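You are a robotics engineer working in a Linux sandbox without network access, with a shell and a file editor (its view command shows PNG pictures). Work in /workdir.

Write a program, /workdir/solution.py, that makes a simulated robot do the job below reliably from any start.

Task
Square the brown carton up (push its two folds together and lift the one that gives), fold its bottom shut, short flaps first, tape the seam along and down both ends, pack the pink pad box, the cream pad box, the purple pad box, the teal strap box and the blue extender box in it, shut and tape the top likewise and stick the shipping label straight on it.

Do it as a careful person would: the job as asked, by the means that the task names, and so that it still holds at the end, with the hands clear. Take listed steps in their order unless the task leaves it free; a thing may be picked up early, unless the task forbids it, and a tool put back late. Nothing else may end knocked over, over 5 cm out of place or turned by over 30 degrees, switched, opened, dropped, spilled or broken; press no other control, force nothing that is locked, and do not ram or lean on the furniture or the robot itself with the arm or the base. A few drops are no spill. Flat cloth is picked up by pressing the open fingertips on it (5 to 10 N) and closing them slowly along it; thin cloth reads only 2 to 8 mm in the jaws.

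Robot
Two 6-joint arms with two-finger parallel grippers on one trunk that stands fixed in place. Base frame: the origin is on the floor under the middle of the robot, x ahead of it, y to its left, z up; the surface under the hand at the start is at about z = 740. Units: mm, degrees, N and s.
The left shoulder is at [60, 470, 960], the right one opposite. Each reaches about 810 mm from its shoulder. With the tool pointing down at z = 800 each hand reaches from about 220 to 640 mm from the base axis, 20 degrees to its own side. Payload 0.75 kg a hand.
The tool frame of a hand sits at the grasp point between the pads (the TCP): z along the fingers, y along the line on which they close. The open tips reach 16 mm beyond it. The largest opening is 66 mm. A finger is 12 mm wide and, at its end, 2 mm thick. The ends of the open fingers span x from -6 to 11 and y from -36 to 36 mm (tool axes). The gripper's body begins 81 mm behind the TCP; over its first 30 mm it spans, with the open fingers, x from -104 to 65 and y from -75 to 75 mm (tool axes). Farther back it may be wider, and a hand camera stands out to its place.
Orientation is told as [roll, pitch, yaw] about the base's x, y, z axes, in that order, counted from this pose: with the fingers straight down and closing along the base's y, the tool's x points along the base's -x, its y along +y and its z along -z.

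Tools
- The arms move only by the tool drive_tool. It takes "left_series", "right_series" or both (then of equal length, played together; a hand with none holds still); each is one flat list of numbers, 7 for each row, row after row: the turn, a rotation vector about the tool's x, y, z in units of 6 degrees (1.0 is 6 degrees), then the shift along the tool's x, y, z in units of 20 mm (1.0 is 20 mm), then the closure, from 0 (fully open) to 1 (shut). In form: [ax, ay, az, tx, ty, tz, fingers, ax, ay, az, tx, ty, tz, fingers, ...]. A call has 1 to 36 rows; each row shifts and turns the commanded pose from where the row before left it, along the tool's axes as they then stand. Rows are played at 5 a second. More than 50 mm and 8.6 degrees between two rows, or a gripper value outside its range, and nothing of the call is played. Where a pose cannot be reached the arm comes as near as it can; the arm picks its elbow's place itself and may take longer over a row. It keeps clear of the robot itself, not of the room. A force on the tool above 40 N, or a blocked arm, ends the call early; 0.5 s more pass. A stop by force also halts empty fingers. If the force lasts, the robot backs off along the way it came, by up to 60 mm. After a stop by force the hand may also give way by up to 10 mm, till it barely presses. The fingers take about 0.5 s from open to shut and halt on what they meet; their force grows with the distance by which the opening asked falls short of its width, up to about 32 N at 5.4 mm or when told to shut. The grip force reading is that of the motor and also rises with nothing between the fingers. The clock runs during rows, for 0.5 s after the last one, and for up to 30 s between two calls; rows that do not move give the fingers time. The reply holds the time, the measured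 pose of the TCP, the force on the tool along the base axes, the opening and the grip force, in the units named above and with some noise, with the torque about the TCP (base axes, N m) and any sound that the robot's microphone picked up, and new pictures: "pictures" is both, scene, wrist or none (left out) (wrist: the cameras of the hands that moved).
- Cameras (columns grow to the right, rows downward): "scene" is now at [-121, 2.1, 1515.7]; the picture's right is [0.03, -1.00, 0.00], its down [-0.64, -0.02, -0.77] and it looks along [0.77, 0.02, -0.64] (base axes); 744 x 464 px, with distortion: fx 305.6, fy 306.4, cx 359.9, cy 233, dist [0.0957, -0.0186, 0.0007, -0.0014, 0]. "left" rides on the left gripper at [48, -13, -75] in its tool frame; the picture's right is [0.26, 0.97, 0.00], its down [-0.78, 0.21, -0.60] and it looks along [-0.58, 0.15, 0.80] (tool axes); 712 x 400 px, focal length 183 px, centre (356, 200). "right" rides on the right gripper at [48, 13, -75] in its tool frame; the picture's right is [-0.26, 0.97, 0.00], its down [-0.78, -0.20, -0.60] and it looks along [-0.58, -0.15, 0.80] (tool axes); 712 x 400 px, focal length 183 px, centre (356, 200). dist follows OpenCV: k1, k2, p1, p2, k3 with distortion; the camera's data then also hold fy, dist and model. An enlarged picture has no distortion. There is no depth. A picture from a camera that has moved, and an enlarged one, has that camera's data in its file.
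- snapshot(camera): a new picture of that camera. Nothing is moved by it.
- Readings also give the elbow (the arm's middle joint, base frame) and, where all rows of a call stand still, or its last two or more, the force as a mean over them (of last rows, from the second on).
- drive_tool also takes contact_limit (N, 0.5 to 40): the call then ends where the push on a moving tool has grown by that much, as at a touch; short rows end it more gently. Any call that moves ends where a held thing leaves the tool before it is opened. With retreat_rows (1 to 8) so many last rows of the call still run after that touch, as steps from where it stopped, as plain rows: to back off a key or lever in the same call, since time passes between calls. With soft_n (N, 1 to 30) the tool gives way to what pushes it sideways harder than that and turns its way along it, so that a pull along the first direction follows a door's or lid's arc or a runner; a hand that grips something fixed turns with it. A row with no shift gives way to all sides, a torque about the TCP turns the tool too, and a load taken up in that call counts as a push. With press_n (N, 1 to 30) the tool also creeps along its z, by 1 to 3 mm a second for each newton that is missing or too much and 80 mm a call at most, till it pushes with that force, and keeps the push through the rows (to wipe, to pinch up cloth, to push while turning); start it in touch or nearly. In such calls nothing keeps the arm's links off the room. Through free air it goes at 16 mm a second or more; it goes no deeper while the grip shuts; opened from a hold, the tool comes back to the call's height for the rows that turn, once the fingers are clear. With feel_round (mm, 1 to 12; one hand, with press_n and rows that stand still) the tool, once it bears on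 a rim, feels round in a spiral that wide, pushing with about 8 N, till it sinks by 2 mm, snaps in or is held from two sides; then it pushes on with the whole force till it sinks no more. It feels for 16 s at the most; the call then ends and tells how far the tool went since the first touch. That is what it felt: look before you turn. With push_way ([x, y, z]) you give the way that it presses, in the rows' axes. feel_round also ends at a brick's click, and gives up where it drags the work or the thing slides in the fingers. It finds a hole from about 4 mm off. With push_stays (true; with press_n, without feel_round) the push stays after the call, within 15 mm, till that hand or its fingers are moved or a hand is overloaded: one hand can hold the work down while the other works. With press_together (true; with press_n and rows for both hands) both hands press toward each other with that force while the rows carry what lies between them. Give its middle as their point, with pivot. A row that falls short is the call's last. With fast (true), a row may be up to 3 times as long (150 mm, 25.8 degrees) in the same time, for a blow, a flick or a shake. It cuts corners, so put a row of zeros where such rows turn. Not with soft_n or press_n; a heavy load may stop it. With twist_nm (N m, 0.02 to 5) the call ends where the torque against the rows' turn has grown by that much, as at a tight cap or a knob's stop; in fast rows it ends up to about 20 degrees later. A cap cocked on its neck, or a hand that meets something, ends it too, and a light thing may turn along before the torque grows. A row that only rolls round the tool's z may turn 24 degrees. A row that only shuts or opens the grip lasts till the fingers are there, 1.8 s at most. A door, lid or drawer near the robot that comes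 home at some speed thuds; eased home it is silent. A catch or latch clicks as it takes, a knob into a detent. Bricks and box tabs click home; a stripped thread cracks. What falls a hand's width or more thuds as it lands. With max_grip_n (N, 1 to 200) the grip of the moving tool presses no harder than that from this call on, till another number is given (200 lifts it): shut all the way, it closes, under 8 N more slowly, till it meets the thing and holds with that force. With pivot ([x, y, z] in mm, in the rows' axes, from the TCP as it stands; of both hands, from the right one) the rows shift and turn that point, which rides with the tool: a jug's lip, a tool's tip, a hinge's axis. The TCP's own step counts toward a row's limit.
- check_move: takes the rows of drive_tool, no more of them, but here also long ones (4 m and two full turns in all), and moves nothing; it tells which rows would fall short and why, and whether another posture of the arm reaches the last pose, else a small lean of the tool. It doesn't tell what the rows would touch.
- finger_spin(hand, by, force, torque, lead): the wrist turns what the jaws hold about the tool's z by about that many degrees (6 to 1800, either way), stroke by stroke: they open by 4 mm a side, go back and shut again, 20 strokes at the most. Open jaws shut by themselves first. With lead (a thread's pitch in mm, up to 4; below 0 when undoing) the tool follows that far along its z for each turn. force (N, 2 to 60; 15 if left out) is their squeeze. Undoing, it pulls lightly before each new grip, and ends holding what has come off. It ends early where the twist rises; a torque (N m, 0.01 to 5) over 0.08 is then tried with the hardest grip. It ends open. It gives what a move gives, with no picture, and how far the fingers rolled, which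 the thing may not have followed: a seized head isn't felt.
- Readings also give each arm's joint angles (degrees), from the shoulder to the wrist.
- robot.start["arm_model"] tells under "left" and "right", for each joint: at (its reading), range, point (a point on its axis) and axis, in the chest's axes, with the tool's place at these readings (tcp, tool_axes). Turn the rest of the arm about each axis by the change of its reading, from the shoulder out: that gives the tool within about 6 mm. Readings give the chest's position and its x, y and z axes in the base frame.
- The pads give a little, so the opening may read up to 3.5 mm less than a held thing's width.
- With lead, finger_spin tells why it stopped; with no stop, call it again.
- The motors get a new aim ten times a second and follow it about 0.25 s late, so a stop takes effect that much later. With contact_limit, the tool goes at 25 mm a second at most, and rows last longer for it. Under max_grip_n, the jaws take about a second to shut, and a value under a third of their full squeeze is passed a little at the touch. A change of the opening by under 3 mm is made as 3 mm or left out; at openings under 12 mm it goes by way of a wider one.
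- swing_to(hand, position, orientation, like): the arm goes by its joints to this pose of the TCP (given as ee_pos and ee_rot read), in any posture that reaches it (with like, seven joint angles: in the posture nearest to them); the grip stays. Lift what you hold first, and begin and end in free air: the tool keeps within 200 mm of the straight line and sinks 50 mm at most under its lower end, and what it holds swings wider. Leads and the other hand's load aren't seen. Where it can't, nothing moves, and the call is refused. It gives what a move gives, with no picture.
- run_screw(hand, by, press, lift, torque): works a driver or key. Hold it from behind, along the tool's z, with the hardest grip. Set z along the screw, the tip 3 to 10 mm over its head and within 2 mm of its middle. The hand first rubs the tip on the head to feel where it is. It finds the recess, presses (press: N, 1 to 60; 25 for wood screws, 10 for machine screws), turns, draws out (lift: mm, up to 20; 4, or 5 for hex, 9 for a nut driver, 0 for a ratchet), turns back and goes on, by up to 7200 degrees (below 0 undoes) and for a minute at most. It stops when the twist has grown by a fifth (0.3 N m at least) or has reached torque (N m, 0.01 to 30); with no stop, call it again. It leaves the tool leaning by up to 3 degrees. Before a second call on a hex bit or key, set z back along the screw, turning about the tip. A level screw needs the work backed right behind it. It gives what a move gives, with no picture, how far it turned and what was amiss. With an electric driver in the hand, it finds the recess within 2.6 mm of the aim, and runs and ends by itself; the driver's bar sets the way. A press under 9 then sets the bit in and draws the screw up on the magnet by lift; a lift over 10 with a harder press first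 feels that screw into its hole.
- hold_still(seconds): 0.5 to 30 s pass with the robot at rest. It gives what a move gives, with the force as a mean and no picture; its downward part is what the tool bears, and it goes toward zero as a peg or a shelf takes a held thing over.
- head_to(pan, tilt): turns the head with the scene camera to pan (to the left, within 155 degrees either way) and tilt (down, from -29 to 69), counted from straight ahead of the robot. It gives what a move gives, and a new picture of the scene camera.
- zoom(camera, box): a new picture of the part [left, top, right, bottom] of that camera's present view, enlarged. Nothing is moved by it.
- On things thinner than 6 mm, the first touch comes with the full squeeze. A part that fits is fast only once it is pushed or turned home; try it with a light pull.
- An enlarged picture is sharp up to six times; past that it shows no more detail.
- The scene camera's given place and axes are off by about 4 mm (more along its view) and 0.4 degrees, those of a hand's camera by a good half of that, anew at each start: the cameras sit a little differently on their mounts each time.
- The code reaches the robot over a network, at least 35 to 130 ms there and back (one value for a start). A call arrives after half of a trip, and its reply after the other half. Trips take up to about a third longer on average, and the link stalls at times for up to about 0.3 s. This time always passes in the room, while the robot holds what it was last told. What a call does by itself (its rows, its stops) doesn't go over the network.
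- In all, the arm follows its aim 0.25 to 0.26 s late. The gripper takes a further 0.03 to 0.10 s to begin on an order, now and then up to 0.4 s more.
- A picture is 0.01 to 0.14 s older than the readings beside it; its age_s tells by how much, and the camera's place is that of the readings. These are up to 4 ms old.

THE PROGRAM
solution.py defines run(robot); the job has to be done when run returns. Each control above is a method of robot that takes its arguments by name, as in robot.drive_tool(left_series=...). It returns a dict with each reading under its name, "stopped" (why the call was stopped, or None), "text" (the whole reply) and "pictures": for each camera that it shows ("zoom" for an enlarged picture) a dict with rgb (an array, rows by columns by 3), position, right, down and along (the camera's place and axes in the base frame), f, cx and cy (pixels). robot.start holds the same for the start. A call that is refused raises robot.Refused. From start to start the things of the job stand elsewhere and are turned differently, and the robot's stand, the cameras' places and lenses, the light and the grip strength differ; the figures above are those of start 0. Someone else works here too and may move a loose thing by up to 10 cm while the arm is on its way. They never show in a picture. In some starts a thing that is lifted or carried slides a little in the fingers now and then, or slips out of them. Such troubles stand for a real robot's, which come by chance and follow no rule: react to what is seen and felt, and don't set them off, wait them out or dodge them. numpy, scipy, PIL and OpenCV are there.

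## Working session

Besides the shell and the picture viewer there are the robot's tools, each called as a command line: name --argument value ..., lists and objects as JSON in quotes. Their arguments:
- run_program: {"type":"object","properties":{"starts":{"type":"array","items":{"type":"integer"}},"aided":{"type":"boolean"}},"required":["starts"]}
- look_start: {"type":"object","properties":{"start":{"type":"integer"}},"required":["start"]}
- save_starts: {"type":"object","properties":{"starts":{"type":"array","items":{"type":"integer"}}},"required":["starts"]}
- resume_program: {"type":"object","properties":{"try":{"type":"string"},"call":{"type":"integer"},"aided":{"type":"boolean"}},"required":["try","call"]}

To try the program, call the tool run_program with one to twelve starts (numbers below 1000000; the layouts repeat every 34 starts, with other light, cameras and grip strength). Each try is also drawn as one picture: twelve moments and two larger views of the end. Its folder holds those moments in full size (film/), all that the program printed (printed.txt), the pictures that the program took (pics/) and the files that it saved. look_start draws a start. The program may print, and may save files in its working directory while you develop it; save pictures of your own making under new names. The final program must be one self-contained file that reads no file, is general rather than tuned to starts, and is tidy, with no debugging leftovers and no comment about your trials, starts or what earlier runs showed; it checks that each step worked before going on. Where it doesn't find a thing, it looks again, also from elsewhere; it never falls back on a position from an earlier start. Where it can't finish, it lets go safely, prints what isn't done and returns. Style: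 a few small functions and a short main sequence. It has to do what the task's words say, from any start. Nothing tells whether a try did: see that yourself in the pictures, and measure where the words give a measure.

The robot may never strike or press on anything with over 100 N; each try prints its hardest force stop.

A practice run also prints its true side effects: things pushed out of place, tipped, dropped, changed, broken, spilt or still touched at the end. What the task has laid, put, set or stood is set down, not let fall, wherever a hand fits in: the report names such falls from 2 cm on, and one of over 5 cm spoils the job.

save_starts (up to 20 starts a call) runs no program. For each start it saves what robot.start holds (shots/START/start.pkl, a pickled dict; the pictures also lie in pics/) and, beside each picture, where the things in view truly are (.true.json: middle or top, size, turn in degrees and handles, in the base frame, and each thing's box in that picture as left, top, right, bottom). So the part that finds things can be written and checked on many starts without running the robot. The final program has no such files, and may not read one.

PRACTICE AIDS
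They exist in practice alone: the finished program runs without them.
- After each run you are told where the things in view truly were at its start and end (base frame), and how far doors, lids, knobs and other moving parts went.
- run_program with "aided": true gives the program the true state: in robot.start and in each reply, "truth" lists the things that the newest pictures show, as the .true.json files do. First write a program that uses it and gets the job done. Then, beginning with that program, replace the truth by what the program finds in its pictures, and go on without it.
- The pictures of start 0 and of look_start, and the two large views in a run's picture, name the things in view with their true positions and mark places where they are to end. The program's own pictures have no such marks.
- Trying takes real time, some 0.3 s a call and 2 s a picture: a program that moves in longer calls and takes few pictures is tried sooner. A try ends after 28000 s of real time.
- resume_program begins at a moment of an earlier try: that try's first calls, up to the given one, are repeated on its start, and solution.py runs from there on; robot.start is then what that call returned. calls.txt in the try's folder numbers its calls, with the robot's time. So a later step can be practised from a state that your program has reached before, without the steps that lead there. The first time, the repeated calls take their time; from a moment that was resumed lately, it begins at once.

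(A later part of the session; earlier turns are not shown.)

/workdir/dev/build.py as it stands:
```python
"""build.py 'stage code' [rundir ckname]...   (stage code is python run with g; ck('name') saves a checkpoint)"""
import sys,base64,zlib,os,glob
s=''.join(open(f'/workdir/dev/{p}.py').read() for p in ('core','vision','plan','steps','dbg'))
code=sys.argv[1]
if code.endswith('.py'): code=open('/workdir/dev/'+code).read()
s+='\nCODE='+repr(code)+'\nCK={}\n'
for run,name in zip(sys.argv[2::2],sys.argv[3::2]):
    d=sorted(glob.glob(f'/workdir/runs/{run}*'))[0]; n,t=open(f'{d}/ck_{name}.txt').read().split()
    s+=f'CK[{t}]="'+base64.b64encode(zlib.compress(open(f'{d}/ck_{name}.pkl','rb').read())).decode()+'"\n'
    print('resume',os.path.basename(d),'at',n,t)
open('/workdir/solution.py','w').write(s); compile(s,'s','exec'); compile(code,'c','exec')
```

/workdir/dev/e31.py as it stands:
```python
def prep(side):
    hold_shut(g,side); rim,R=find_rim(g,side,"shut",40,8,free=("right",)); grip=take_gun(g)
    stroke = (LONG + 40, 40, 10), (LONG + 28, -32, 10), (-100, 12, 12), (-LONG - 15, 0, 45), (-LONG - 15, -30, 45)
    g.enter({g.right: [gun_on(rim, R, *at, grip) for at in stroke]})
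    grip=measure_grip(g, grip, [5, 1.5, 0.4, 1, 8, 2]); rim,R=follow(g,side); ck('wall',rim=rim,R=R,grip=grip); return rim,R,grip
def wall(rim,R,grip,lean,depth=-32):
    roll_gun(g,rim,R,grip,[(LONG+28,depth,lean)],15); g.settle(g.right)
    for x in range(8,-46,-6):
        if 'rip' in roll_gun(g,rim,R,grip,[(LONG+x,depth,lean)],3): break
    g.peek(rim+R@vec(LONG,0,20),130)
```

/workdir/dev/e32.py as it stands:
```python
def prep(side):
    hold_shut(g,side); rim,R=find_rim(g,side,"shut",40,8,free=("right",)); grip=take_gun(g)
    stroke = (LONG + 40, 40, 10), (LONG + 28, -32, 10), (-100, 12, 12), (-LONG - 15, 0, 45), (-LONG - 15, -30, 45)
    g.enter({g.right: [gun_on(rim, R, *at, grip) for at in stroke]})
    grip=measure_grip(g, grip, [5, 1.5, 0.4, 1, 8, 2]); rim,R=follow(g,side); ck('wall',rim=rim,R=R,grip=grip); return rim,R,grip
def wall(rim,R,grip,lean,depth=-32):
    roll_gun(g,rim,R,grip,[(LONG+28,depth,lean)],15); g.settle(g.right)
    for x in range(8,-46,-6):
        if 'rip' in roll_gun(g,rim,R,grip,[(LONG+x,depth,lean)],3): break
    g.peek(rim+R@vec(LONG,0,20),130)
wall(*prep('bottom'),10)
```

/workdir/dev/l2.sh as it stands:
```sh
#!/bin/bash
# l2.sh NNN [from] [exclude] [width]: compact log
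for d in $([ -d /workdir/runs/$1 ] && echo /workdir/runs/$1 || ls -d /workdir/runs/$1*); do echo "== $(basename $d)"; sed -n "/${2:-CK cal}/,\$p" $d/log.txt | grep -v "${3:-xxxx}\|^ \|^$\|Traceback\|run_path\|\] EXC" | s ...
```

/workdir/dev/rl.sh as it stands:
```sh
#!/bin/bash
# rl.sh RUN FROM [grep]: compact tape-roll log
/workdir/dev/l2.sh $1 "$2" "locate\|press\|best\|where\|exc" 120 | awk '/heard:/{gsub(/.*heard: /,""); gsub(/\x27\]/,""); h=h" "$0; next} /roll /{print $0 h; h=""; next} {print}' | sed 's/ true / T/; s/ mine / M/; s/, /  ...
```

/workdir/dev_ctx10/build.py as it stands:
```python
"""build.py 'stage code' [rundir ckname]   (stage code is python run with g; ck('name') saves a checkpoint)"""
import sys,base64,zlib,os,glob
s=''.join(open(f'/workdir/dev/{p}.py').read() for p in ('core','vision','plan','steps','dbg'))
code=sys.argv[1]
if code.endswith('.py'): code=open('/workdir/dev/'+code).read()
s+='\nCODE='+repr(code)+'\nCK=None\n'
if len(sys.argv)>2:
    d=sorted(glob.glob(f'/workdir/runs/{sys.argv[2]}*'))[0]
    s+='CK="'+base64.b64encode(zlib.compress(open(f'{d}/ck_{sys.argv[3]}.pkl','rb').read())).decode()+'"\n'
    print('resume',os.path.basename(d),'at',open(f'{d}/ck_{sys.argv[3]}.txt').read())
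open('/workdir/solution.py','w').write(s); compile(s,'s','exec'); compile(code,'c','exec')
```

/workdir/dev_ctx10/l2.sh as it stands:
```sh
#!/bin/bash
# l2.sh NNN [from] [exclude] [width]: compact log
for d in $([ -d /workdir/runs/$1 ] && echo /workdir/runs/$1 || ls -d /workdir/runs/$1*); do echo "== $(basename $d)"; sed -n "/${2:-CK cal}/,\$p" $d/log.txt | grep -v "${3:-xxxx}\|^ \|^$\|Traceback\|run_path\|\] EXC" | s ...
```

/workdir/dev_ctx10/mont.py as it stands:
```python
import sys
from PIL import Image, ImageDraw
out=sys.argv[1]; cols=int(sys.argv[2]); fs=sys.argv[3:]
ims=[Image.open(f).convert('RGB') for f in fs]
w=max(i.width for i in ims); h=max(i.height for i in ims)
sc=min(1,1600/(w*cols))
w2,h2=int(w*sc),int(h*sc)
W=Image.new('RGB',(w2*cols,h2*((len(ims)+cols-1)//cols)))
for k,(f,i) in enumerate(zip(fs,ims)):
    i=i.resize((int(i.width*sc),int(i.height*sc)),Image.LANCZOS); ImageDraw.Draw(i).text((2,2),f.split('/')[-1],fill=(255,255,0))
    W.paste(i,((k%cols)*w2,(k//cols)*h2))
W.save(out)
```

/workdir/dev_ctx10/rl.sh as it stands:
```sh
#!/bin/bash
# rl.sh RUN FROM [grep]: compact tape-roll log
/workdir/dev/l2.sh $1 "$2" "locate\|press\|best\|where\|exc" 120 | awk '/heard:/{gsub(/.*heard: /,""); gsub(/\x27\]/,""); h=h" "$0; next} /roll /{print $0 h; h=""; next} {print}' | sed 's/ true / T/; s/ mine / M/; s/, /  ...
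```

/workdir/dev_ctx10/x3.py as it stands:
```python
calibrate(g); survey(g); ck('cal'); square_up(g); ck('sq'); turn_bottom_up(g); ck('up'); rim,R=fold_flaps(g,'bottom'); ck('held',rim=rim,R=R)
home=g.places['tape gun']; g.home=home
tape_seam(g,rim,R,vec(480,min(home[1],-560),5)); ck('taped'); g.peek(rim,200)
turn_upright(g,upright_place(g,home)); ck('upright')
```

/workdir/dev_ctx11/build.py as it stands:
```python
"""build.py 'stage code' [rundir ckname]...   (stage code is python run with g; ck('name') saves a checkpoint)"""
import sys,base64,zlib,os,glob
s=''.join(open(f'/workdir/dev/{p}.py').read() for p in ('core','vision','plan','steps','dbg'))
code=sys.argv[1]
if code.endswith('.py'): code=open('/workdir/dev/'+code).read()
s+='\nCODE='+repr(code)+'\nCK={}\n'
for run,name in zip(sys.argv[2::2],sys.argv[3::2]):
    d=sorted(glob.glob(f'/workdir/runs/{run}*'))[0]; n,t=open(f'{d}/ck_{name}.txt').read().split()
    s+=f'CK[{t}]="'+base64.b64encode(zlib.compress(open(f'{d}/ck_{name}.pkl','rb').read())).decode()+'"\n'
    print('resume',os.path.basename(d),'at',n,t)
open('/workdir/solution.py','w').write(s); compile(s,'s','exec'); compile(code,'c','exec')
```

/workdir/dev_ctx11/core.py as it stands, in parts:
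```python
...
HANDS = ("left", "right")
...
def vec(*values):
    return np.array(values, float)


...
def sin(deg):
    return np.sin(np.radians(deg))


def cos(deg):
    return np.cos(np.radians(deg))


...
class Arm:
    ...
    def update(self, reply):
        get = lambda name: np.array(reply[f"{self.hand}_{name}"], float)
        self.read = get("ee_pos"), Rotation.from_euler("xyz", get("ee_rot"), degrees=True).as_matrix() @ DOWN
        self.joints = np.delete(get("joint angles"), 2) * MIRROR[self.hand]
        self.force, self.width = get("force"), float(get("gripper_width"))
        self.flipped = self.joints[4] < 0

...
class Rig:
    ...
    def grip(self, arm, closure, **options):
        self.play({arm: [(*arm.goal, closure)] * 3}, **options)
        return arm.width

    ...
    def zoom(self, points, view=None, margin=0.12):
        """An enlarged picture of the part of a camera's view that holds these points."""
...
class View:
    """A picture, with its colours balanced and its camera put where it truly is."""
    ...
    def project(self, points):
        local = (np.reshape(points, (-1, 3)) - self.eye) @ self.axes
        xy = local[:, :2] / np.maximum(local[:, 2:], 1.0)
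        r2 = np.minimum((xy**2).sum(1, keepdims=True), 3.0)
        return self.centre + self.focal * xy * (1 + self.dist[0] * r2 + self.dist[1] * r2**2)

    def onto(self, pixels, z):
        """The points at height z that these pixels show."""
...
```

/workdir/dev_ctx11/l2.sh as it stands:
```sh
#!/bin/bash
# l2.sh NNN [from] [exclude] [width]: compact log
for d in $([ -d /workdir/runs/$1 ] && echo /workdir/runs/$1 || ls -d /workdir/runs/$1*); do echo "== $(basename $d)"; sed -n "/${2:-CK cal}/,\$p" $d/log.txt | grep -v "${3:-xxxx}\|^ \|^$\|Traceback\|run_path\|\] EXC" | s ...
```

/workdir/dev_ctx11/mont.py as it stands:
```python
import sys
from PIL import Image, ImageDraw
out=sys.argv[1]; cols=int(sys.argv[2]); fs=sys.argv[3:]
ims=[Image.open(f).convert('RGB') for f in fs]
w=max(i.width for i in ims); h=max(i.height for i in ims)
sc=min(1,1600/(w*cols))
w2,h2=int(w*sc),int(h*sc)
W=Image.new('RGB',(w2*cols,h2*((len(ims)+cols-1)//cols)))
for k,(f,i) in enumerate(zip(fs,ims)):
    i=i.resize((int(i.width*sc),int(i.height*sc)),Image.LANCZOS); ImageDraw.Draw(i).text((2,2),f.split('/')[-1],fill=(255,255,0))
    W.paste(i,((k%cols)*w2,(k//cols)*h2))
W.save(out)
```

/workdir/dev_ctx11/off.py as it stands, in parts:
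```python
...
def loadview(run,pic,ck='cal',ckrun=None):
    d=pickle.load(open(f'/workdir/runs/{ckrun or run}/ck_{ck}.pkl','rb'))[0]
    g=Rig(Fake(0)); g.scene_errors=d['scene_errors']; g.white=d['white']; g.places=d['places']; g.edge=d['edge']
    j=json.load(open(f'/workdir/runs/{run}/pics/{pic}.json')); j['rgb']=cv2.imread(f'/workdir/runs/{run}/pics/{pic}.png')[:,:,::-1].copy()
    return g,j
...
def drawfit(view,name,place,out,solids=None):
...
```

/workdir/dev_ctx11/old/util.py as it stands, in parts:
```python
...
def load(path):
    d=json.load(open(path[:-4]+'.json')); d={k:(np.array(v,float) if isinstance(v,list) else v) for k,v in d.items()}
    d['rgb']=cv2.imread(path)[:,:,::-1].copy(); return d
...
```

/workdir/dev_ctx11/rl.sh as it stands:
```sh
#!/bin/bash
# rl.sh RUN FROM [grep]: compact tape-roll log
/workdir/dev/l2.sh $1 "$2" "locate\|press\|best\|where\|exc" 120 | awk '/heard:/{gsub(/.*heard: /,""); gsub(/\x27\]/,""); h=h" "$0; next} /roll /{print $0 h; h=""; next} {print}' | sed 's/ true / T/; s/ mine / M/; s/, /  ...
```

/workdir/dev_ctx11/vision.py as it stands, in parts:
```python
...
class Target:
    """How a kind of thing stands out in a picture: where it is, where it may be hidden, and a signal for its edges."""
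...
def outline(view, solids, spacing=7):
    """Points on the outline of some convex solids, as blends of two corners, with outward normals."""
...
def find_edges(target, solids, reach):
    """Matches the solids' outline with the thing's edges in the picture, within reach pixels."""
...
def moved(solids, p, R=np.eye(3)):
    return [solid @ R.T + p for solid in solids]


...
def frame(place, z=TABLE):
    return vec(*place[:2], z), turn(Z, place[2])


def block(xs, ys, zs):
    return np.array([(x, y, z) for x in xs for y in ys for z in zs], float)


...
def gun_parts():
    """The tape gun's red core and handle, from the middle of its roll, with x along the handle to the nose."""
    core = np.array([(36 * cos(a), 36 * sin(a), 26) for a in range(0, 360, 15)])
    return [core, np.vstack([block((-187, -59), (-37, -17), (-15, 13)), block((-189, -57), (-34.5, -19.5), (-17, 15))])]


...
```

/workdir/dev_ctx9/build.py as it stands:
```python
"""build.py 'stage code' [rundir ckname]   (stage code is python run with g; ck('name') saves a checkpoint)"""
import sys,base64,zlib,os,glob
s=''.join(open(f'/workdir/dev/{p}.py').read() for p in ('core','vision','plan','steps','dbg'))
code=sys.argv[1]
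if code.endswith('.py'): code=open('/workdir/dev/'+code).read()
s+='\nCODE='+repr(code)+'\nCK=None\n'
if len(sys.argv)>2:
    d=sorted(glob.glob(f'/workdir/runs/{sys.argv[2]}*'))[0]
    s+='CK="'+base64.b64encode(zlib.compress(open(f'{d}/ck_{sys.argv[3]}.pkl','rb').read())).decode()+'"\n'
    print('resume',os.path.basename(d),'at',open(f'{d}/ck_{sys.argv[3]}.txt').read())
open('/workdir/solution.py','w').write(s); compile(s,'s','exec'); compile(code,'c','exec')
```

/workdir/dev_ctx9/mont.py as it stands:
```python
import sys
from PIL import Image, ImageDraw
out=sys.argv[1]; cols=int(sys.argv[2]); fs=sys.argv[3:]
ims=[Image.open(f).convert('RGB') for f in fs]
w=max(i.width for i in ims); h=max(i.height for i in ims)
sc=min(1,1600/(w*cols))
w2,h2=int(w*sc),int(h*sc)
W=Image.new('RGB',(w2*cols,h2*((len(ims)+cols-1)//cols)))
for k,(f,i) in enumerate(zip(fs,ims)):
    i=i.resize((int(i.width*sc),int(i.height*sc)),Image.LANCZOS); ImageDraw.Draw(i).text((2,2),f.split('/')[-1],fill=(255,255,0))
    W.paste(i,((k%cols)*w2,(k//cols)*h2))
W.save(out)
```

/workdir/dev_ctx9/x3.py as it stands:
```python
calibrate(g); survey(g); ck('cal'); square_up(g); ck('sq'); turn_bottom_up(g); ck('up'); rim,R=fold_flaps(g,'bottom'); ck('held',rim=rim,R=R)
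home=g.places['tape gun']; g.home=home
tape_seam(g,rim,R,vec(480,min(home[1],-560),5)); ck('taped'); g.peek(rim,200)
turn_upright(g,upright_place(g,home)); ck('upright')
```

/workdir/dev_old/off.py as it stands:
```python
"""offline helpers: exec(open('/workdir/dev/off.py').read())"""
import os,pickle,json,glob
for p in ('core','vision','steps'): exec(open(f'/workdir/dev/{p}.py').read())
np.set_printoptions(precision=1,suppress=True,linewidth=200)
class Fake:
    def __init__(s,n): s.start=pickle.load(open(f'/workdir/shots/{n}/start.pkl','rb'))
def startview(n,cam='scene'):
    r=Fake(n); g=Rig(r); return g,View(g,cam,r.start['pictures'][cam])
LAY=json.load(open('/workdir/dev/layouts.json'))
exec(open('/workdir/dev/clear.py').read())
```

```bash
cd /workdir && dev/rl.sh 081_start27 "CK held\|lifted" | cut -c1-130; python3 dev/mont.py view/a.png 1 $(ls runs/081_start27/pics/*zoom.png | tail -1)
```

```text
== 081_start27
[262] lifted pivot -4.2 O-err [2.7 2.4 -4.6] w 21.8 
[263] grip [-0.2 0.4 -1.9 0.2 -4.9 0.2] 0.75
[267] REFUSED swing_to it found no way there; nothing moved
[272] grip [3.1 0.2 0 0.1 0 0.2] 0.72
[273] follow [392.2 -221.8 -76.6] 
[273] CK wall t=377 C [302 -244 876] -76 tilt 90 back.b=90 back.wall=89 front.b=90 left.b=90 left.wall=91 right.b=90
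[274] [152 -32 10] w 21.8 lean 9 tilt -2 miss [1 1 4] T[145 2 -39] M[148 3 -36] F 3 C [302 -24
[278] [132 -32 10] w 21.8 lean 10 tilt -0 miss [-3 -0 -3] T[131 7 -32] M[136 8 -29] F 16 C [302
[279] [126 -32 10] w 21.8 lean 11 tilt -1 miss [-5 -1 -3] T[132 6 -32] M[135 6 -29] F 17 C [302
[280] [120 -32 10] w 22 lean 13 tilt 0 miss [-6 -0 -4] T[132 8 -31] M[132 6 -28] F 13 C [302 -
[281] [114 -32 10] w 22.4 lean 15 tilt 0 miss [-6 1 -2] T[133 8 -33] M[127 5 -30] F 17 C [302 
[282] [108 -32 10] w 22.8 lean 17 tilt -0 miss [-7 0 -2] T[132 7 -32] M[122 5 -30] F 17 C [302,
[283] [102 -32 10] w 23.1 lean 18 tilt 0 miss [-6 1 -3] T[132 7 -33] M[116 4 -29] F 20 C [302 
[284] [96 -32 10] w 23.7 lean 20 tilt 1 miss [-8 -1 -3] T[131 13 -32] M[112 9 -29] F 18 C [304,
[285] [90 -32 10] w 24.1 lean 21 tilt 1 miss [-11 -1 -3] T[132 12 -31] M[109 8 -29] F 18 C [304
[286] [84 -32 10] w 24.3 lean 23 tilt 0 miss [-12 -1 -4] T[134 10 -29] M[107 7 -28] F 19 C [302
```

View /workdir/view/a.png

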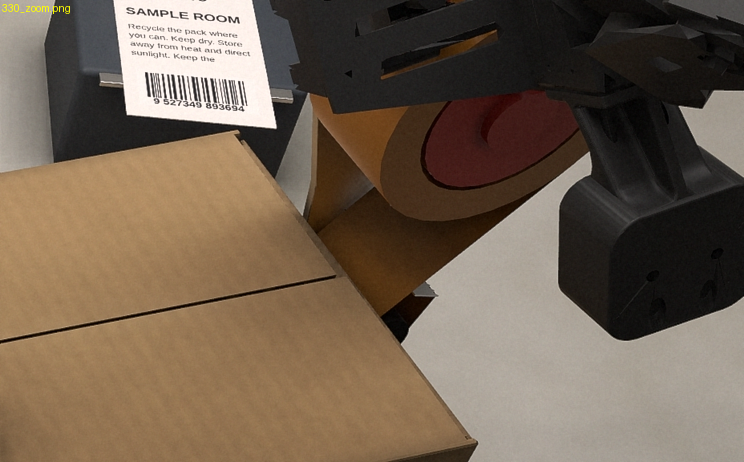

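```bash
cd /workdir && ls runs/081_start27/pics/*zoom.png | tail -4; cat > dev/m3.py <<'EOF'
exec(open('/workdir/dev/off.py').read())
f=sorted(glob.glob('/workdir/runs/081_start27/pics/*zoom.png'))[-2].split('/')[-1][:-4]
g,j=loadview('081_start27',f,'wall'); v=View(g,'scene',j)
drawfit(v,'carton with its bottom shut',vec(386,-220.5,-75.5),'/workdir/view/b.png')
im=cv2.imread('/workdir/view/b.png'); rim,R=frame(vec(386,-220.5,-75.5),927.5)
for p in v.project(rim+block(range(-120,121,20),(0,-88.5),(0,))@R.T): cv2.circle(im,tuple(int(round(c)) for c in p),2,(255,255,0),-1)
cv2.imwrite('/workdir/view/a.png',cv2.resize(im,None,fx=1.6,fy=1.6))
EOF
python3 dev/m3.py
```

```text
runs/081_start27/pics/304_zoom.png
runs/081_start27/pics/314_zoom.png
runs/081_start27/pics/315_zoom.png
runs/081_start27/pics/330_zoom.png
```

View /workdir/view/a.png

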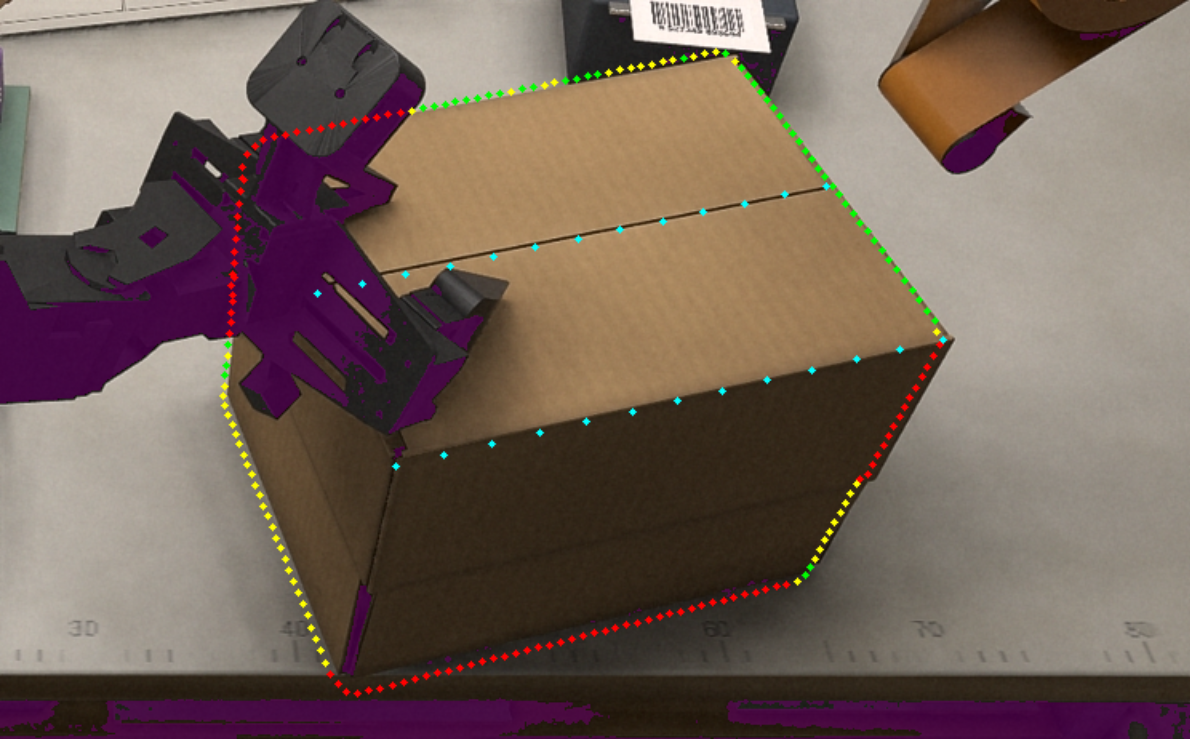

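```bash
cd /workdir && cat dev/x3.py; python3 dev/x3.py 074 076 077 078 079 2>&1 | cut -c1-200 | head -40; grep -h "follow" runs/07[4-9]*/log.txt | cut -c1-100
```

```text
import re,glob,sys,numpy as np
np.set_printoptions(precision=0,suppress=True,linewidth=200)
for f in sorted(sum((glob.glob(f'/workdir/runs/{a}*/log.txt') for a in sys.argv[1:]),[])):
    rows=[]
    for l in open(f):
        m=re.search(r'roll \[(.*?)\] w (\S+) true \[(.*?)\] mine \[(.*?)\]',l)
        if m: rows.append(np.r_[[float(x) for x in (m[1]+' '+m[3]+' '+m[4]+' '+m[2]).split()]])
    if not rows: continue
    r=np.array(rows); cuts=[0]+[i for i in range(1,len(r)) if r[i-1,1]==110]+[len(r)]
    for a,b in zip(cuts,cuts[1:]):
        s=r[a:b]; parts={'app':s[:1],'Rw':s[(s[:,0]>80)&(s[:,0]<125)&(s[:,1]<-10)],'top':s[(abs(s[:,0])<100)&(s[:,1]==-2)],'Lw':s[(s[:,0]<-100)&(s[:,0]>-120)&(s[:,1]<-3)&(s[:,2]==46)]}
        print(f.split('/')[3],*[f"{k} Ty {p[:,4].mean():.0f} d{(p[:,3:6]-p[:,6:9]).mean(0)}" for k,p in parts.items() if len(p)],'w',s[:,9].max())
074_start10 app Ty -6 d[ 1. -7. -6.] Rw Ty -2 d[16. -5. -2.] top Ty -2 d[12. -5. -2.] Lw Ty -5 d[-14.  -5. -19.] w 23.0
074_start10 app Ty -9 d[ 0. -8. -3.] Rw Ty -2 d[12. -4. -2.] top Ty -2 d[ 6. -5. -3.] Lw Ty -2 d[ 0. -5. -5.] w 22.3
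074_start10 app Ty -7 d[ 2. -8. -4.] Rw Ty -4 d[ 2. -7. -6.] w 22.0
074_start13 app Ty 0 d[-2. -1. -4.] Rw Ty 3 d[12.  2. -2.] top Ty 2 d[10. -1.  1.] Lw Ty -1 d[ 3. -3. -3.] w 22.6
074_start13 app Ty -2 d[-2. -3. -5.] Rw Ty 0 d[18. -1. -2.] top Ty 2 d[ 8. -1. -1.] Lw Ty -4 d[ 0. -6. -6.] w 23.8
074_start15 app Ty -7 d[-5. -8. -4.] Rw Ty -4 d[14. -6. -0.] top Ty -4 d[ 4. -7. -3.] Lw Ty -9 d[ -1. -10. -11.] w 23.2
074_start15 app Ty -6 d[-2. -7. -5.] Rw Ty -5 d[-1. -8. -4.] w 21.9
074_start21 app Ty -7 d[ 2. -8. -5.] Rw Ty -1 d[22. -3. -2.] top Ty 8 d[30.  5.  3.] Lw Ty 11 d[41.  7. 25.] w 36.3
074_start21 app Ty -9 d[ 0. -9. -2.] Rw Ty -8 d[  0. -10.  -2.] w 22.0
074_start32 app Ty -4 d[ 2. -5. -1.] Rw Ty -4 d[21. -8.  4.] top Ty -2 d[12. -4.  2.] Lw Ty -3 d[ 3. -4. -2.] w 23.6
074_start33 app Ty -7 d[-2. -9. -4.] Rw Ty -3 d[12. -6. -1.] top Ty -4 d[ 7. -6. -1.] Lw Ty -8 d[  0. -10.  -4.] w 22.6
074_start33 app Ty -9 d[-2. -9. -4.] Rw Ty -28 d[  9. -30.   3.] w 23.0
076_start21 app Ty -5 d[ 1. -7. -4.] Rw Ty -4 d[16. -7. -4.] top Ty -2 d[ 8. -5. -6.] Lw Ty -7 d[  3. -10.  -7.] w 23.2
077_start15 app Ty -7 d[-7. -8. -4.] Rw Ty -4 d[-1. -6. -4.] top Ty -2 d[20. -6. -2.] Lw Ty -3 d[30. -8. 22.] w 28.4
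078_start15 app Ty -6 d[-3. -7. -3.] Rw Ty -4 d[ 7. -6. -3.] top Ty -5 d[ 0. -8. -4.] Lw Ty -11 d[ -1. -13.  -2.] w 22.5
[217]   follow [ 381.6 -224.   -74.9] 
[226]   follow [ 381.3 -224.3  -75.1] 
[243]   follow [ 379.3 -224.   -75.8] 
[253]   follow [ 379.3 -224.   -75.8] 
```

```bash
cd /workdir && cat >> dev/off.py <<'EOF'
def loadck(run,ck,pic):
    d,st=pickle.load(open(f'/workdir/runs/{run}/ck_{ck}.pkl','rb')); g,j=loadview(run,pic,ck)
    for h in HANDS: g.arms[h].__dict__.update(d['_arms'][h])
    g.truth=d['truth']; return g,View(g,'scene',j),st
def overlay(t,S,out,scale=1.6,reach=4):
    view=t.view; im=np.ascontiguousarray(view.rgb[:,:,::-1]); im=cv2.resize(im,None,fx=scale,fy=scale); at=lambda p:tuple(int(c) for c in np.round((p+.5)*scale-.5))
    b,n=outline(view,S)
    for p in view.project(b@np.vstack(S)): cv2.circle(im,at(p),1,(255,0,0),-1)
    b,n,seen,k=find_edges(t,S,reach); m=((view.project(b@np.vstack(S))-seen)*n).sum(1)
    for p,e in zip(view.project(b@np.vstack(S)),m): cv2.circle(im,at(p),2,(0,255,0) if abs(e)<2.5 else (0,255,255),-1)
    cv2.imwrite(out,im)
def held_gun(arm, grip):
    p, R = arm.pose
    return p - R @ grip[1].T @ grip[0], R @ grip[1].T
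EOF
cat > dev/m4.py <<'EOF'
exec(open('/workdir/dev/off.py').read())
def disc(x,y,r,zs,angles=range(0,360,15)): return np.array([(x+r*cos(a),y+r*sin(a),z) for a in angles for z in zs])
def whole(): 
    W=(-22,26)
    return [disc(0,0,54,W),gun_parts()[1],np.vstack([disc(0,0,54,W,[26]),disc(104,-60,13,W,[206])]),disc(104,-60,13,W,range(206,341,15))]
g,v,st=loadck('081_start27','wall','314_zoom')
t=Target(v,'tape'); t.layers=np.maximum(t.layers,Target(v,'red').layers)
overlay(t,moved(whole(),*held_gun(g.right,st['grip'])),'/workdir/view/a.png',2)
EOF
python3 dev/m4.py
```

```text
(no output)
```

View /workdir/view/a.png

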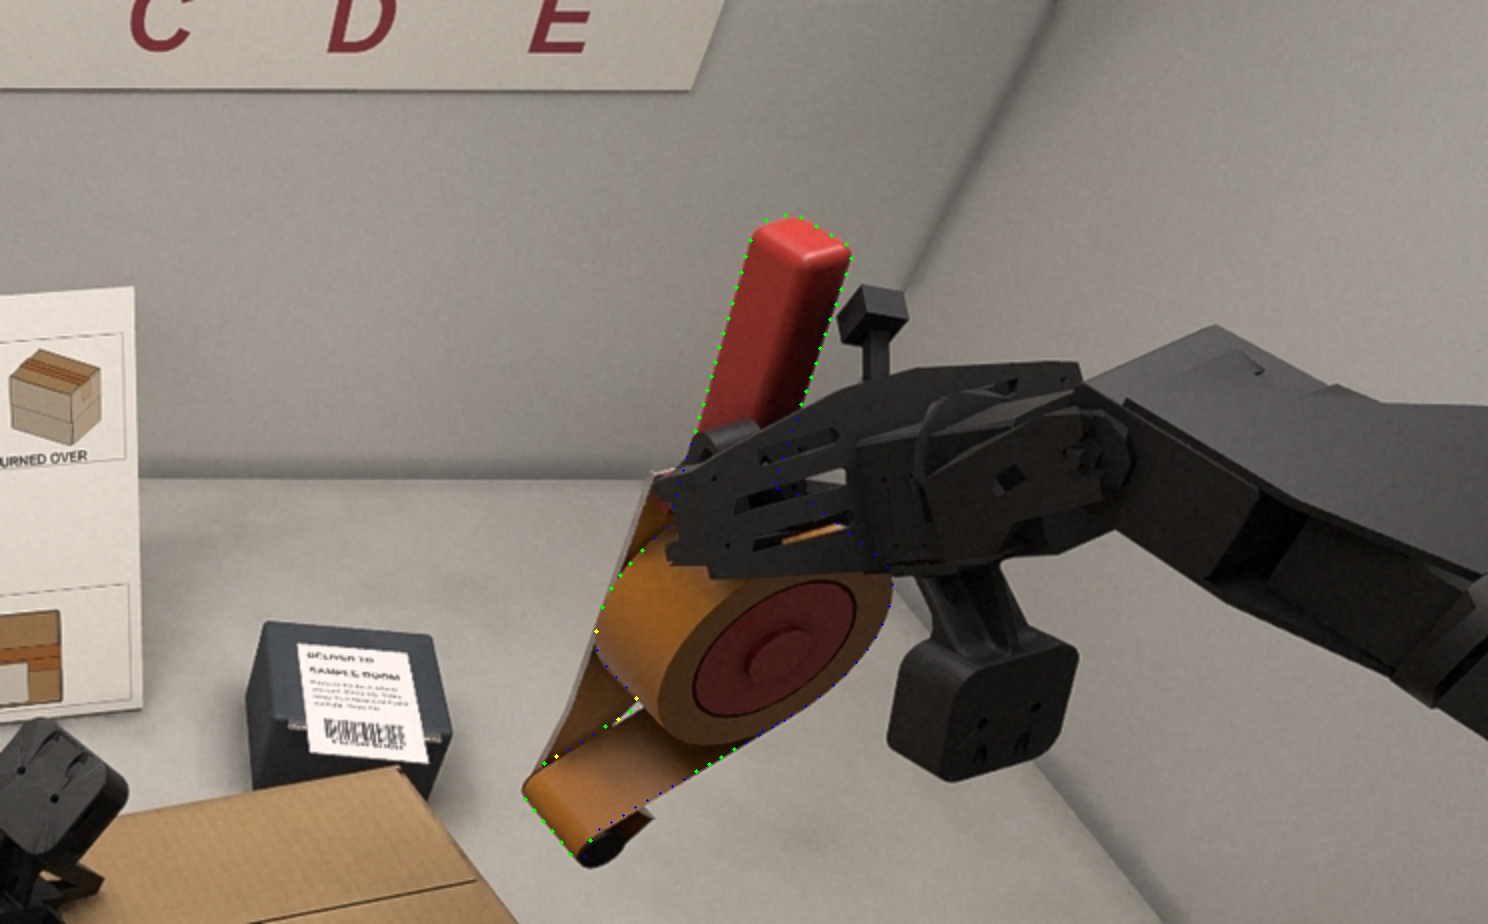

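```bash
cd /workdir && cat dev/e31.py > dev/e32.py; echo "rim=rim-13*R[:,1]; wall(rim,R,grip,10,-30)" >> dev/e32.py; python3 dev/build.py e32.py 081_start27 wall
```

```text
resume 081_start27 at 273 377.0
```

resume_program --try "081_start27" --call 273 --aided true

```text
start 27: the program ran to its end; ended at 389 s after 11 calls; force stops 0; side effects: order carton back bottom is still touched; order carton front bottom is still touched; order gun is still touched; picture: runs/082_start27/film.png
truly, at the start (base frame, mm): pink pad box middle [562.0, 152.0, 767.0], turned -2.0 degrees; brown carton inside top [426.0, -123.0, 828.0], turned -100.0 degrees; cream pad box middle [418.0, 161.0, 767.0], turned -7.0 degrees; purple pad box middle [602.0, 63.0, 767.0], turned -4.0 degrees; teal strap box middle [479.0, 71.0, 764.0], turned -1.0 degrees; blue extender box middle [368.0, 78.0, 764.0], turned -8.0 degrees; shipping label middle [685.0, -367.0, 815.0], turned -98.0 degrees; goods board middle [490.0, 113.0, 744.0], turned -94.0 degrees; brown carton left bottom flap middle [387.0, -81.0, 749.0], turned to 0.0 degrees (shut 90.0, open 0.0); brown carton back bottom flap middle [348.0, -282.0, 752.0], turned to 0.0 degrees (shut 90.0, open 0.0); brown carton front bottom flap middle [377.0, -115.0, 742.0], turned to 0.0 degrees (shut 90.0, open 0.0); brown carton left wall middle [476.0, -97.0, 749.0], turned to 2.0 degrees (shut 90.0, open 0.0); brown carton back wall middle [440.0, -299.0, 752.0], turned to 178.0 degrees (shut 90.0, open 0.0); brown carton left top flap middle [564.0, -112.0, 749.0], turned to 0.0 degrees (shut 90.0, open 0.0); brown carton back top flap middle [532.0, -315.0, 752.0], turned to 0.0 degrees (shut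 90.0, open 0.0); brown carton front top flap middle [562.0, -148.0, 742.0], turned to 0.0 degrees (shut 90.0, open 0.0)
truly, at the end (base frame, mm): brown carton middle [303.0, -243.0, 876.0], turned -76.0 degrees; pink pad box middle [566.0, 160.0, 767.0], turned -1.0 degrees; brown carton inside top [387.0, -223.0, 921.0], turned -76.0 degrees; cream pad box middle [421.0, 167.0, 767.0], turned -6.0 degrees; purple pad box middle [607.0, 71.0, 767.0], turned -3.0 degrees; blue extender box middle [372.0, 83.0, 764.0], turned -7.0 degrees; shipping label middle [685.0, -367.0, 815.0], turned -98.0 degrees; brown carton left bottom flap middle [369.0, -144.0, 923.0], turned to 90.0 degrees (shut 90.0, open 0.0); red tape gun middle [417.0, -351.0, 1047.0], turned -75.0 degrees; brown carton left wall middle [358.0, -103.0, 876.0], turned to 91.0 degrees (shut 90.0, open 0.0); brown carton back bottom flap middle [429.0, -209.0, 927.0], turned to 90.3 degrees (shut 90.0, open 0.0); brown carton front bottom flap middle [345.0, -233.0, 927.0], turned to 90.3 degrees (shut 90.0, open 0.0); brown carton back wall middle [471.0, -199.0, 876.0], turned to 89.0 degrees (shut 90.0, open 0.0); brown carton right bottom flap middle [405.0, -298.0, 923.0], turned to 90.0 degrees (shut 90.0, open 0.0); brown carton left top flap middle [358.0, -103.0, 786.0], turned to 0.0 degrees (shut 90.0, open 0.0); brown carton front top flap middle [305.0, -243.0, 783.0], turned to 2.9 degrees (shut 90.0, open 0.0)
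truly, parts that move: brown carton left bottom flap turns from 90 (shut) to 0 (open) degrees: 0 at the start, 0 to 94.5 on the way, 90 at the end; brown carton back bottom flap turns from 90 (shut) to 0 (open) degrees: 0 at the start, 0 to 90.3 on the way, 90.3 at the end; brown carton front bottom flap turns from 90 (shut) to 0 (open) degrees: 0 at the start, 0 to 90.3 on the way, 90.3 at the end; brown carton left wall turns from 90 (shut) to 0 (open) degrees: 2 at the start, 2 to 91 on the way, 91 at the end; brown carton back wall turns from 90 (shut) to 0 (open) degrees: 178 at the start, 89 to 178 on the way, 89 at the end; brown carton left top flap turns from 90 (shut) to 0 (open) degrees: 0 at the start, 0 to 0 on the way, 0 at the end; brown carton back top flap turns from 90 (shut) to 0 (open) degrees: 0 at the start, -0.9 to 1.1 on the way, -0.5 at the end; brown carton front top flap turns from 90 (shut) to 0 (open) degrees: 0 at the start, 0 to 2.9 on the way, 2.9 at the end
```

```bash
cd /workdir && dev/rl.sh 082_start27 "roll" | cut -c1-130
```

```text
== 082_start27
[274] [152 -30 10] w 21.8 lean 9 tilt -2 miss [0 1 4] T[146 1 -37] M[150 3 -34] F 5 C [302 -24
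[277] [132 -30 10] w 21.8 lean 10 tilt -1 miss [-2 -3 -1] T[131 8 -31] M[136 9 -29] F 16 C [302
[278] [126 -30 10] w 21.8 lean 12 tilt -0 miss [-3 -1 -2] T[133 7 -31] M[134 7 -28] F 16 C [302
[279] [120 -30 10] w 22.1 lean 14 tilt -0 miss [-4 -0 -3] T[132 8 -31] M[130 6 -27] F 15 C [302
[280] [114 -30 10] w 22.4 lean 16 tilt 0 miss [-5 1 -2] T[134 7 -31] M[126 5 -28] F 17 C [302 
[281] [108 -30 10] w 22.9 lean 16 tilt 1 miss [-5 -0 -2] T[130 10 -31] M[120 6 -28] F 16 C [303
[282] [102 -30 10] w 23.3 lean 19 tilt 1 miss [-5 -0 -2] T[133 10 -31] M[115 6 -28] F 18 C [303
[283] [96 -30 10] w 23.8 lean 20 tilt 1 miss [-7 0 -2] T[132 10 -31] M[110 6 -28] F 19 C [303  rip
```

```bash
cd /workdir && cat >> dev/m4.py <<'EOF'
O,A=held_gun(g.right,st['grip'])
for px in ((523,788),(560,722),(592,642),(620,560),(652,475)):
    p=v.onto((np.array(px)+.5)/2-.5,900)[0]; e=(v.eye-O)@A; d=(p-v.eye)@A; print(px,e+d*(-27-e[2])/d[2])
EOF
python3 dev/m4.py
```

```text
(523, 788) [111.8 -67.3 -27. ]
(560, 722) [ 69.3 -55.4 -27. ]
(592, 642) [ 19.3 -49.2 -27. ]
(620, 560) [-28.2 -45.9 -27. ]
(652, 475) [-72.6 -41.3 -27. ]
```

```bash
cd /workdir && dev/rl.sh 080_start15 "CK blue" | sed -n '8,46p' | cut -c1-100; dev/rl.sh 080_start3 "CK blue" | sed -n '8,42p' | cut -c1-130
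```

```text
[755] held C(old) None None tilt None L p[345.9 -192.3 859.8] e[0.3 1.9 -2.7] F[3 -4 17] w65.6 R p[2
[755] CK held_top t=1152.8 C(old) None None tilt None
[767] lifted w 21.9 F 14 miss 0
[768] grip [-0.3 0.6 -2.9 -0.3 -4.4 -0.3] 0.76
[776] grip [2.6 1 0.1 0.5 0.3 0.4] 0.70
[777] follow [369.3 -264.1 -76.4] 
[778] [152 -32 10] w 21.9 F 3 miss [0.5 0.3 2.3]
[781] [108 -32 10] w 22.6 F 17 miss [-7.4 -0.3 -1.8] rip
[782] [108 -19 10] w 22.9 F 16 miss [-5.2 0.4 2 ]
[783] [108 -6 10] w 22.9 F 15 miss [-5 -0.1 1.4] rip
[784] [128 6 10] w 22.1 F 12 miss [-1.6 -0.8 0.1]
[785] [120 22 12] w 22 F 13 miss [-1 -0.7 -0.2]
[787] follow [369.6 -265.2 -75.2] 
[788] [105 18 12] w 22 F 4 miss [-1.1 -1.6 -4.5]
[789] [103 9 12] w 22 F 9 miss [-0.6 -0.4 -7.5] rip
[790] [101 3 12] w 22 F 11 miss [-0.6 -1.2 -12.7]
[791] [98 -2 12] w 22 F 13 miss [-1 -0.5 -17.4]
[792] [75 -2 12] w 22 F 12 miss [-2.4 -0.2 -17.3] rip
[793] [50 -2 12] w 22 F 13 miss [-2.3 -0.1 -16.7] rip
[803] bears C(old) None None tilt None L p[419 -148.5 923.1] e[1 4 64.1] F[-13 13 2] w17.8
[804] follow [369.9 -266.9 -76.3] 
[805] [20 -2 12] w 22 F 13 miss [-3 -0.5 -17 ] rip rip
[806] [-7 -2 12] w 22 F 12 miss [-2.8 -0.4 -16.9] rip
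[807] [-34 -2 12] w 22 F 13 miss [-2.7 -0.6 -16.6] rip
[808] [-61 -2 12] w 22 F 13 miss [-3.2 0.3 -16.8] rip
[809] [-88 -2 12] w 22 F 14 miss [-2.9 -0.1 -17.1] rip
[810] [-115 -2 12] w 22 F 13 miss [-3.6 -0.8 -16.8] rip
[811] [-136 -2 25] w 22.1 F 14 miss [-2.9 -0.2 -13.2]
[812] [-154 -4 46] w 21.9 F 22 miss [-1.3 4.8 0.3]
[814] [-112 -4 46] w 21.9 F 23 miss [0.9 -2 4.8]
[815] [-112 -18 46] w 21.9 F 4 miss [-0.3 -0.5 -0.4]
[816] [-112 -32 46] w 21.9 F 3 miss [0 -0.1 0.6]
[817] [-124 -38 36] w 21.9 F 20 miss [-0.5 -0.5 4.7]
[818] [-124 -38 26] w 21.9 F 19 miss [-1 -0.2 3.5]
[819] [-164 -30 36] w 21.9 F 19 miss [0.1 1.1 0 ]
[820] [-164 70 30] w 21.9 F 13 miss [1.6 -2.2 5.5]
[821] [168 110 20] w 21.9 F 12 miss [0.1 -0.8 -0.3] snap
[827] REFUSED swing_to it found no way there; nothing moved
[833] grip [-1.7 0.1 -0.9 -0.1 1.2 0.6] 0.79
[690] held C(old) None None tilt None L p[371.3 -140.4 862 ] e[0.8 2.4 -0.5] F[4 -5 21] w65.8 R p[221.7 -400.6 1100.
[690] CK held_top t=1010.4 C(old) None None tilt None
[702] lifted w 21.8 F 15 miss 0
[703] grip [-0.1 0.5 -2.2 0.1 -3.2 0 ] 0.81
[708] grip [0.7 0.2 0 0 -0.7 0 ] 0.74
[709] follow [388.4 -214.2 -79.7] 
[710] [152 -32 10] w 21.8 F 3 miss [-1.3 -0.4 3.2]
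[713] [108 -32 10] w 22.4 F 17 miss [-7.1 -0.7 -1.8] rip
[714] [108 -19 10] w 22.4 F 16 miss [-6 -0.2 2.3]
[715] [108 -6 10] w 22.6 F 16 miss [-4.3 -0.5 2.5] rip
[716] [128 6 10] w 22 F 12 miss [0.1 -0.6 -0.2]
[717] [120 22 12] w 21.8 F 16 miss [2.5 0.9 -0.3]
[718] follow [388.6 -215 -79.8] 
[719] [105 18 12] w 21.8 F 15 miss [1.8 1 -2 ]
[720] [103 9 12] w 21.8 F 8 miss [3.1 -0.7 -6.8] rip
[721] [101 3 12] w 21.8 F 9 miss [1.4 -1.6 -12.7]
[722] [98 -2 12] w 21.8 F 13 miss [-0 -0.9 -17.5]
[723] [75 -2 12] w 21.8 F 12 miss [0.1 -0.7 -17.3] rip
[724] [50 -2 12] w 21.8 F 12 miss [-0.7 -0.9 -17.1] rip
[734] bears C(old) None None tilt None L p[445.8 -100.2 901.1] e[-0.1 6.5 42.1] F[16 -15 -6] w18.2
[735] follow [388.9 -215.9 -80.1] 
[736] [20 -2 12] w 21.8 F 13 miss [0.2 -1.7 -17.2] rip
[737] [-7 -2 12] w 21.8 F 14 miss [-1 0.5 -17.4] rip
[738] [-34 -2 12] w 21.8 F 14 miss [0.1 -0.3 -17.3] rip
[739] [-61 -2 12] w 21.8 F 15 miss [0.2 0.1 -17.1] rip
[740] [-88 -2 12] w 21.8 F 14 miss [-0.5 0.7 -17.1] rip
[741] [-115 -2 12] w 21.8 F 14 miss [-0.8 -0.2 -17.3] rip
[742] [-136 -2 25] w 21.8 F 22 miss [1.7 4.8 0.2]
[743] [-154 -4 46] w 21.8 F 32 miss [2.7 0.9 1.8]
[745] ! drive_tool ['stopped in row 2 (right hand): the force on the tool passed its limit at 40 N 
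[745] FAILED tape_seam a move was cut short: stopped in row 2 (right hand): the force on the tool passed its limit at 40
[747] ! drive_tool ['stopped in row 3 (right hand): the force on the tool passed its limit at 40 N 
[766] FAILED tape_seam the tape gun was not found C(old) None None tilt None
[783] FAILED tape_seam the tape gun was not found C(old) None None tilt None
[789] FAILED close tape_seam did not work C(old) None None tilt None
```

```bash
cd /workdir && dev/rl.sh 080_start15 "\[858\] FAILED" | grep "^\[9[0-9][0-9]\] \[\|held" | cut -c1-80 | sed 's/miss//' | awk '{printf "%s%s", $0, (NR%2?"  ||  ":"\n")}'; echo; dev/rl.sh 080_start21 "\[290\] FAILED" | grep "^\[3[0-9][0-9]\] \[\|follow" | head -28| cut -c1-80 | sed 's/miss//' | awk '{printf "%s%s", $0, (NR%2?"  ||  ":"\n")}'
```

```text
[877] held C(old) None None tilt None L p[352.4 -218.3 860.7] e[1.2 2.3 -1.8] F[  ||  [877] CK held_top t=1332 C(old) None None tilt None
[901] [152 -32 10] w 21.8 F 4  [0.9 0.4 2.4]  ||  [904] [108 -32 10] w 21.8 F 15  [0 0 0]
[905] [108 -19 10] w 21.8 F 13  [0 0 0]  ||  [906] [108 -6 10] w 21.8 F 14  [0 0 0]
[907] [128 6 10] w 21.8 F 14  [-1.1 -2.1 -16.5]  ||  [908] [120 22 12] w 21.8 F 14  [0 0 0]
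[910] [105 18 12] w 21.8 F 14  [0 0 0]  ||  [911] [103 9 12] w 21.8 F 6  [0 0 0]
[912] [101 3 12] w 21.8 F 6  [0 0 0]  ||  [913] [98 -2 12] w 21.8 F 3  [0 0 0]
[914] [75 -2 12] w 21.8 F 5  [0 0 0]  ||  [915] [50 -2 12] w 21.8 F 2  [0 0 0]
[927] [20 -2 12] w 21.8 F 16  [0 0 0]  ||  [928] [-7 -2 12] w 21.8 F 13  [0 0 0]
[929] [-34 -2 12] w 21.8 F 15  [0 0 0]  ||  [930] [-61 -2 12] w 21.8 F 15  [0 0 0]
[931] [-88 -2 12] w 21.8 F 16  [0 0 0]  ||  [932] [-115 -2 12] w 21.8 F 16  [0 0 0]
[933] [-136 -2 25] w 21.8 F 15  [0 0 0]  ||  [934] [-154 -4 46] w 21.8 F 16  [0 0 0]
[935] [-112 -4 46] w 21.8 F 14  [0 0 0]  ||  [936] [-112 -18 46] w 21.8 F 16  [0 0 0]
[937] [-112 -32 46] w 21.8 F 16  [0 0 0]  ||  [938] [-124 -38 36] w 21.8 F 16  [0 0 0]
[939] [-124 -38 26] w 21.8 F 17  [0 0 0]  ||  [940] [-164 -30 36] w 21.8 F 17  [0 0 0]
[941] [-164 70 30] w 21.8 F 15  [0 0 0]  ||  [942] [168 110 20] w 21.8 F 17  [0 0 0]
[1001] held C(old) None None tilt None L p[353.3 -217.7 860.6] e[2 3 -1.9] F[1 -  ||  [1001] CK held_top t=1496.1 C(old) None None tilt None
[1124] held C(old) None None tilt None L p[352.5 -219 860.5] e[1.3 1.8 -2 ] F[3   ||  [1124] CK held_top t=1659.7 C(old) None None tilt None
[1247] held C(old) None None tilt None L p[352.7 -218.9 860.7] e[1.6 1.8 -1.8] F  ||  [1247] CK held_top t=1822.9 C(old) None None tilt None
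[1327] FAILED close a move was cut short: stopped in row 4 (right hand): the hel  ||  
[335] follow [393.7 -234 -74.7]   ||  [336] [152 -32 10] w 21.9 F 4  [1.4 0.8 1.5]
[340] [108 -32 10] w 22.4 F 18  [-6.4 -1.2 -0.9] rip  ||  [341] [108 -19 10] w 22.4 F 15  [-5.4 -1.3 1.8]
[342] [108 -6 10] w 22.6 F 14  [-4.4 -0.9 2.6] rip  ||  [343] [128 6 10] w 22.2 F 13  [-1.5 -0 1.2]
[344] [120 22 12] w 22.2 F 17  [-0.9 0.5 0.1]  ||  [345] follow [393.4 -233.7 -74.8] 
[346] [105 18 12] w 22.2 F 6  [-0.4 -0.3 -1.7]  ||  [347] [103 9 12] w 22 F 9  [-0.1 -1.3 -9.1] rip
[348] [101 3 12] w 22 F 16  [-0.8 -1.6 -14.5]  ||  [349] [98 -2 12] w 22 F 16  [-2.1 -0.3 -19.4]
[350] [75 -2 12] w 22 F 11  [-4.2 1.2 -19.4] rip  ||  [351] [50 -2 12] w 22 F 11  [-4.3 1.2 -19 ] rip
[362] follow [393.6 -231.5 -74.1]   ||  [363] [20 -2 12] w 22 F 13  [-5.5 0.3 -19.2] rip
[364] [-7 -2 12] w 22 F 12  [-5.3 0.5 -19 ] rip  ||  [365] [-34 -2 12] w 22 F 11  [-5 -1.8 -19.2] rip
[366] [-61 -2 12] w 22.2 F 13  [-4.9 -0.4 -19.2] rip  ||  [367] [-88 -2 12] w 22.2 F 12  [-4.5 1.1 -19.5] rip
[368] [-115 -2 12] w 22.2 F 12  [-5.9 -0.5 -19.6] rip  ||  [369] [-136 -2 25] w 22.2 F 17  [-4.2 0.5 -16.3]
[370] [-154 -4 46] w 22 F 29  [-0.9 2.5 0 ]  ||  [372] [-112 -4 46] w 22 F 32  [12.5 2.7 5.5] rip
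[373] [-112 -18 46] w 22 F 12  [9.9 2.4 -0.5] rip  ||  [374] [-112 -32 46] w 22 F 12  [9.7 2.4 -1.2] rip
[375] [-124 -38 36] w 22 F 26  [8.2 -2.7 3.4] snap  ||  [376] [-164 -30 36] w 22 F 25  [1.1 -2.5 -0.1]
```

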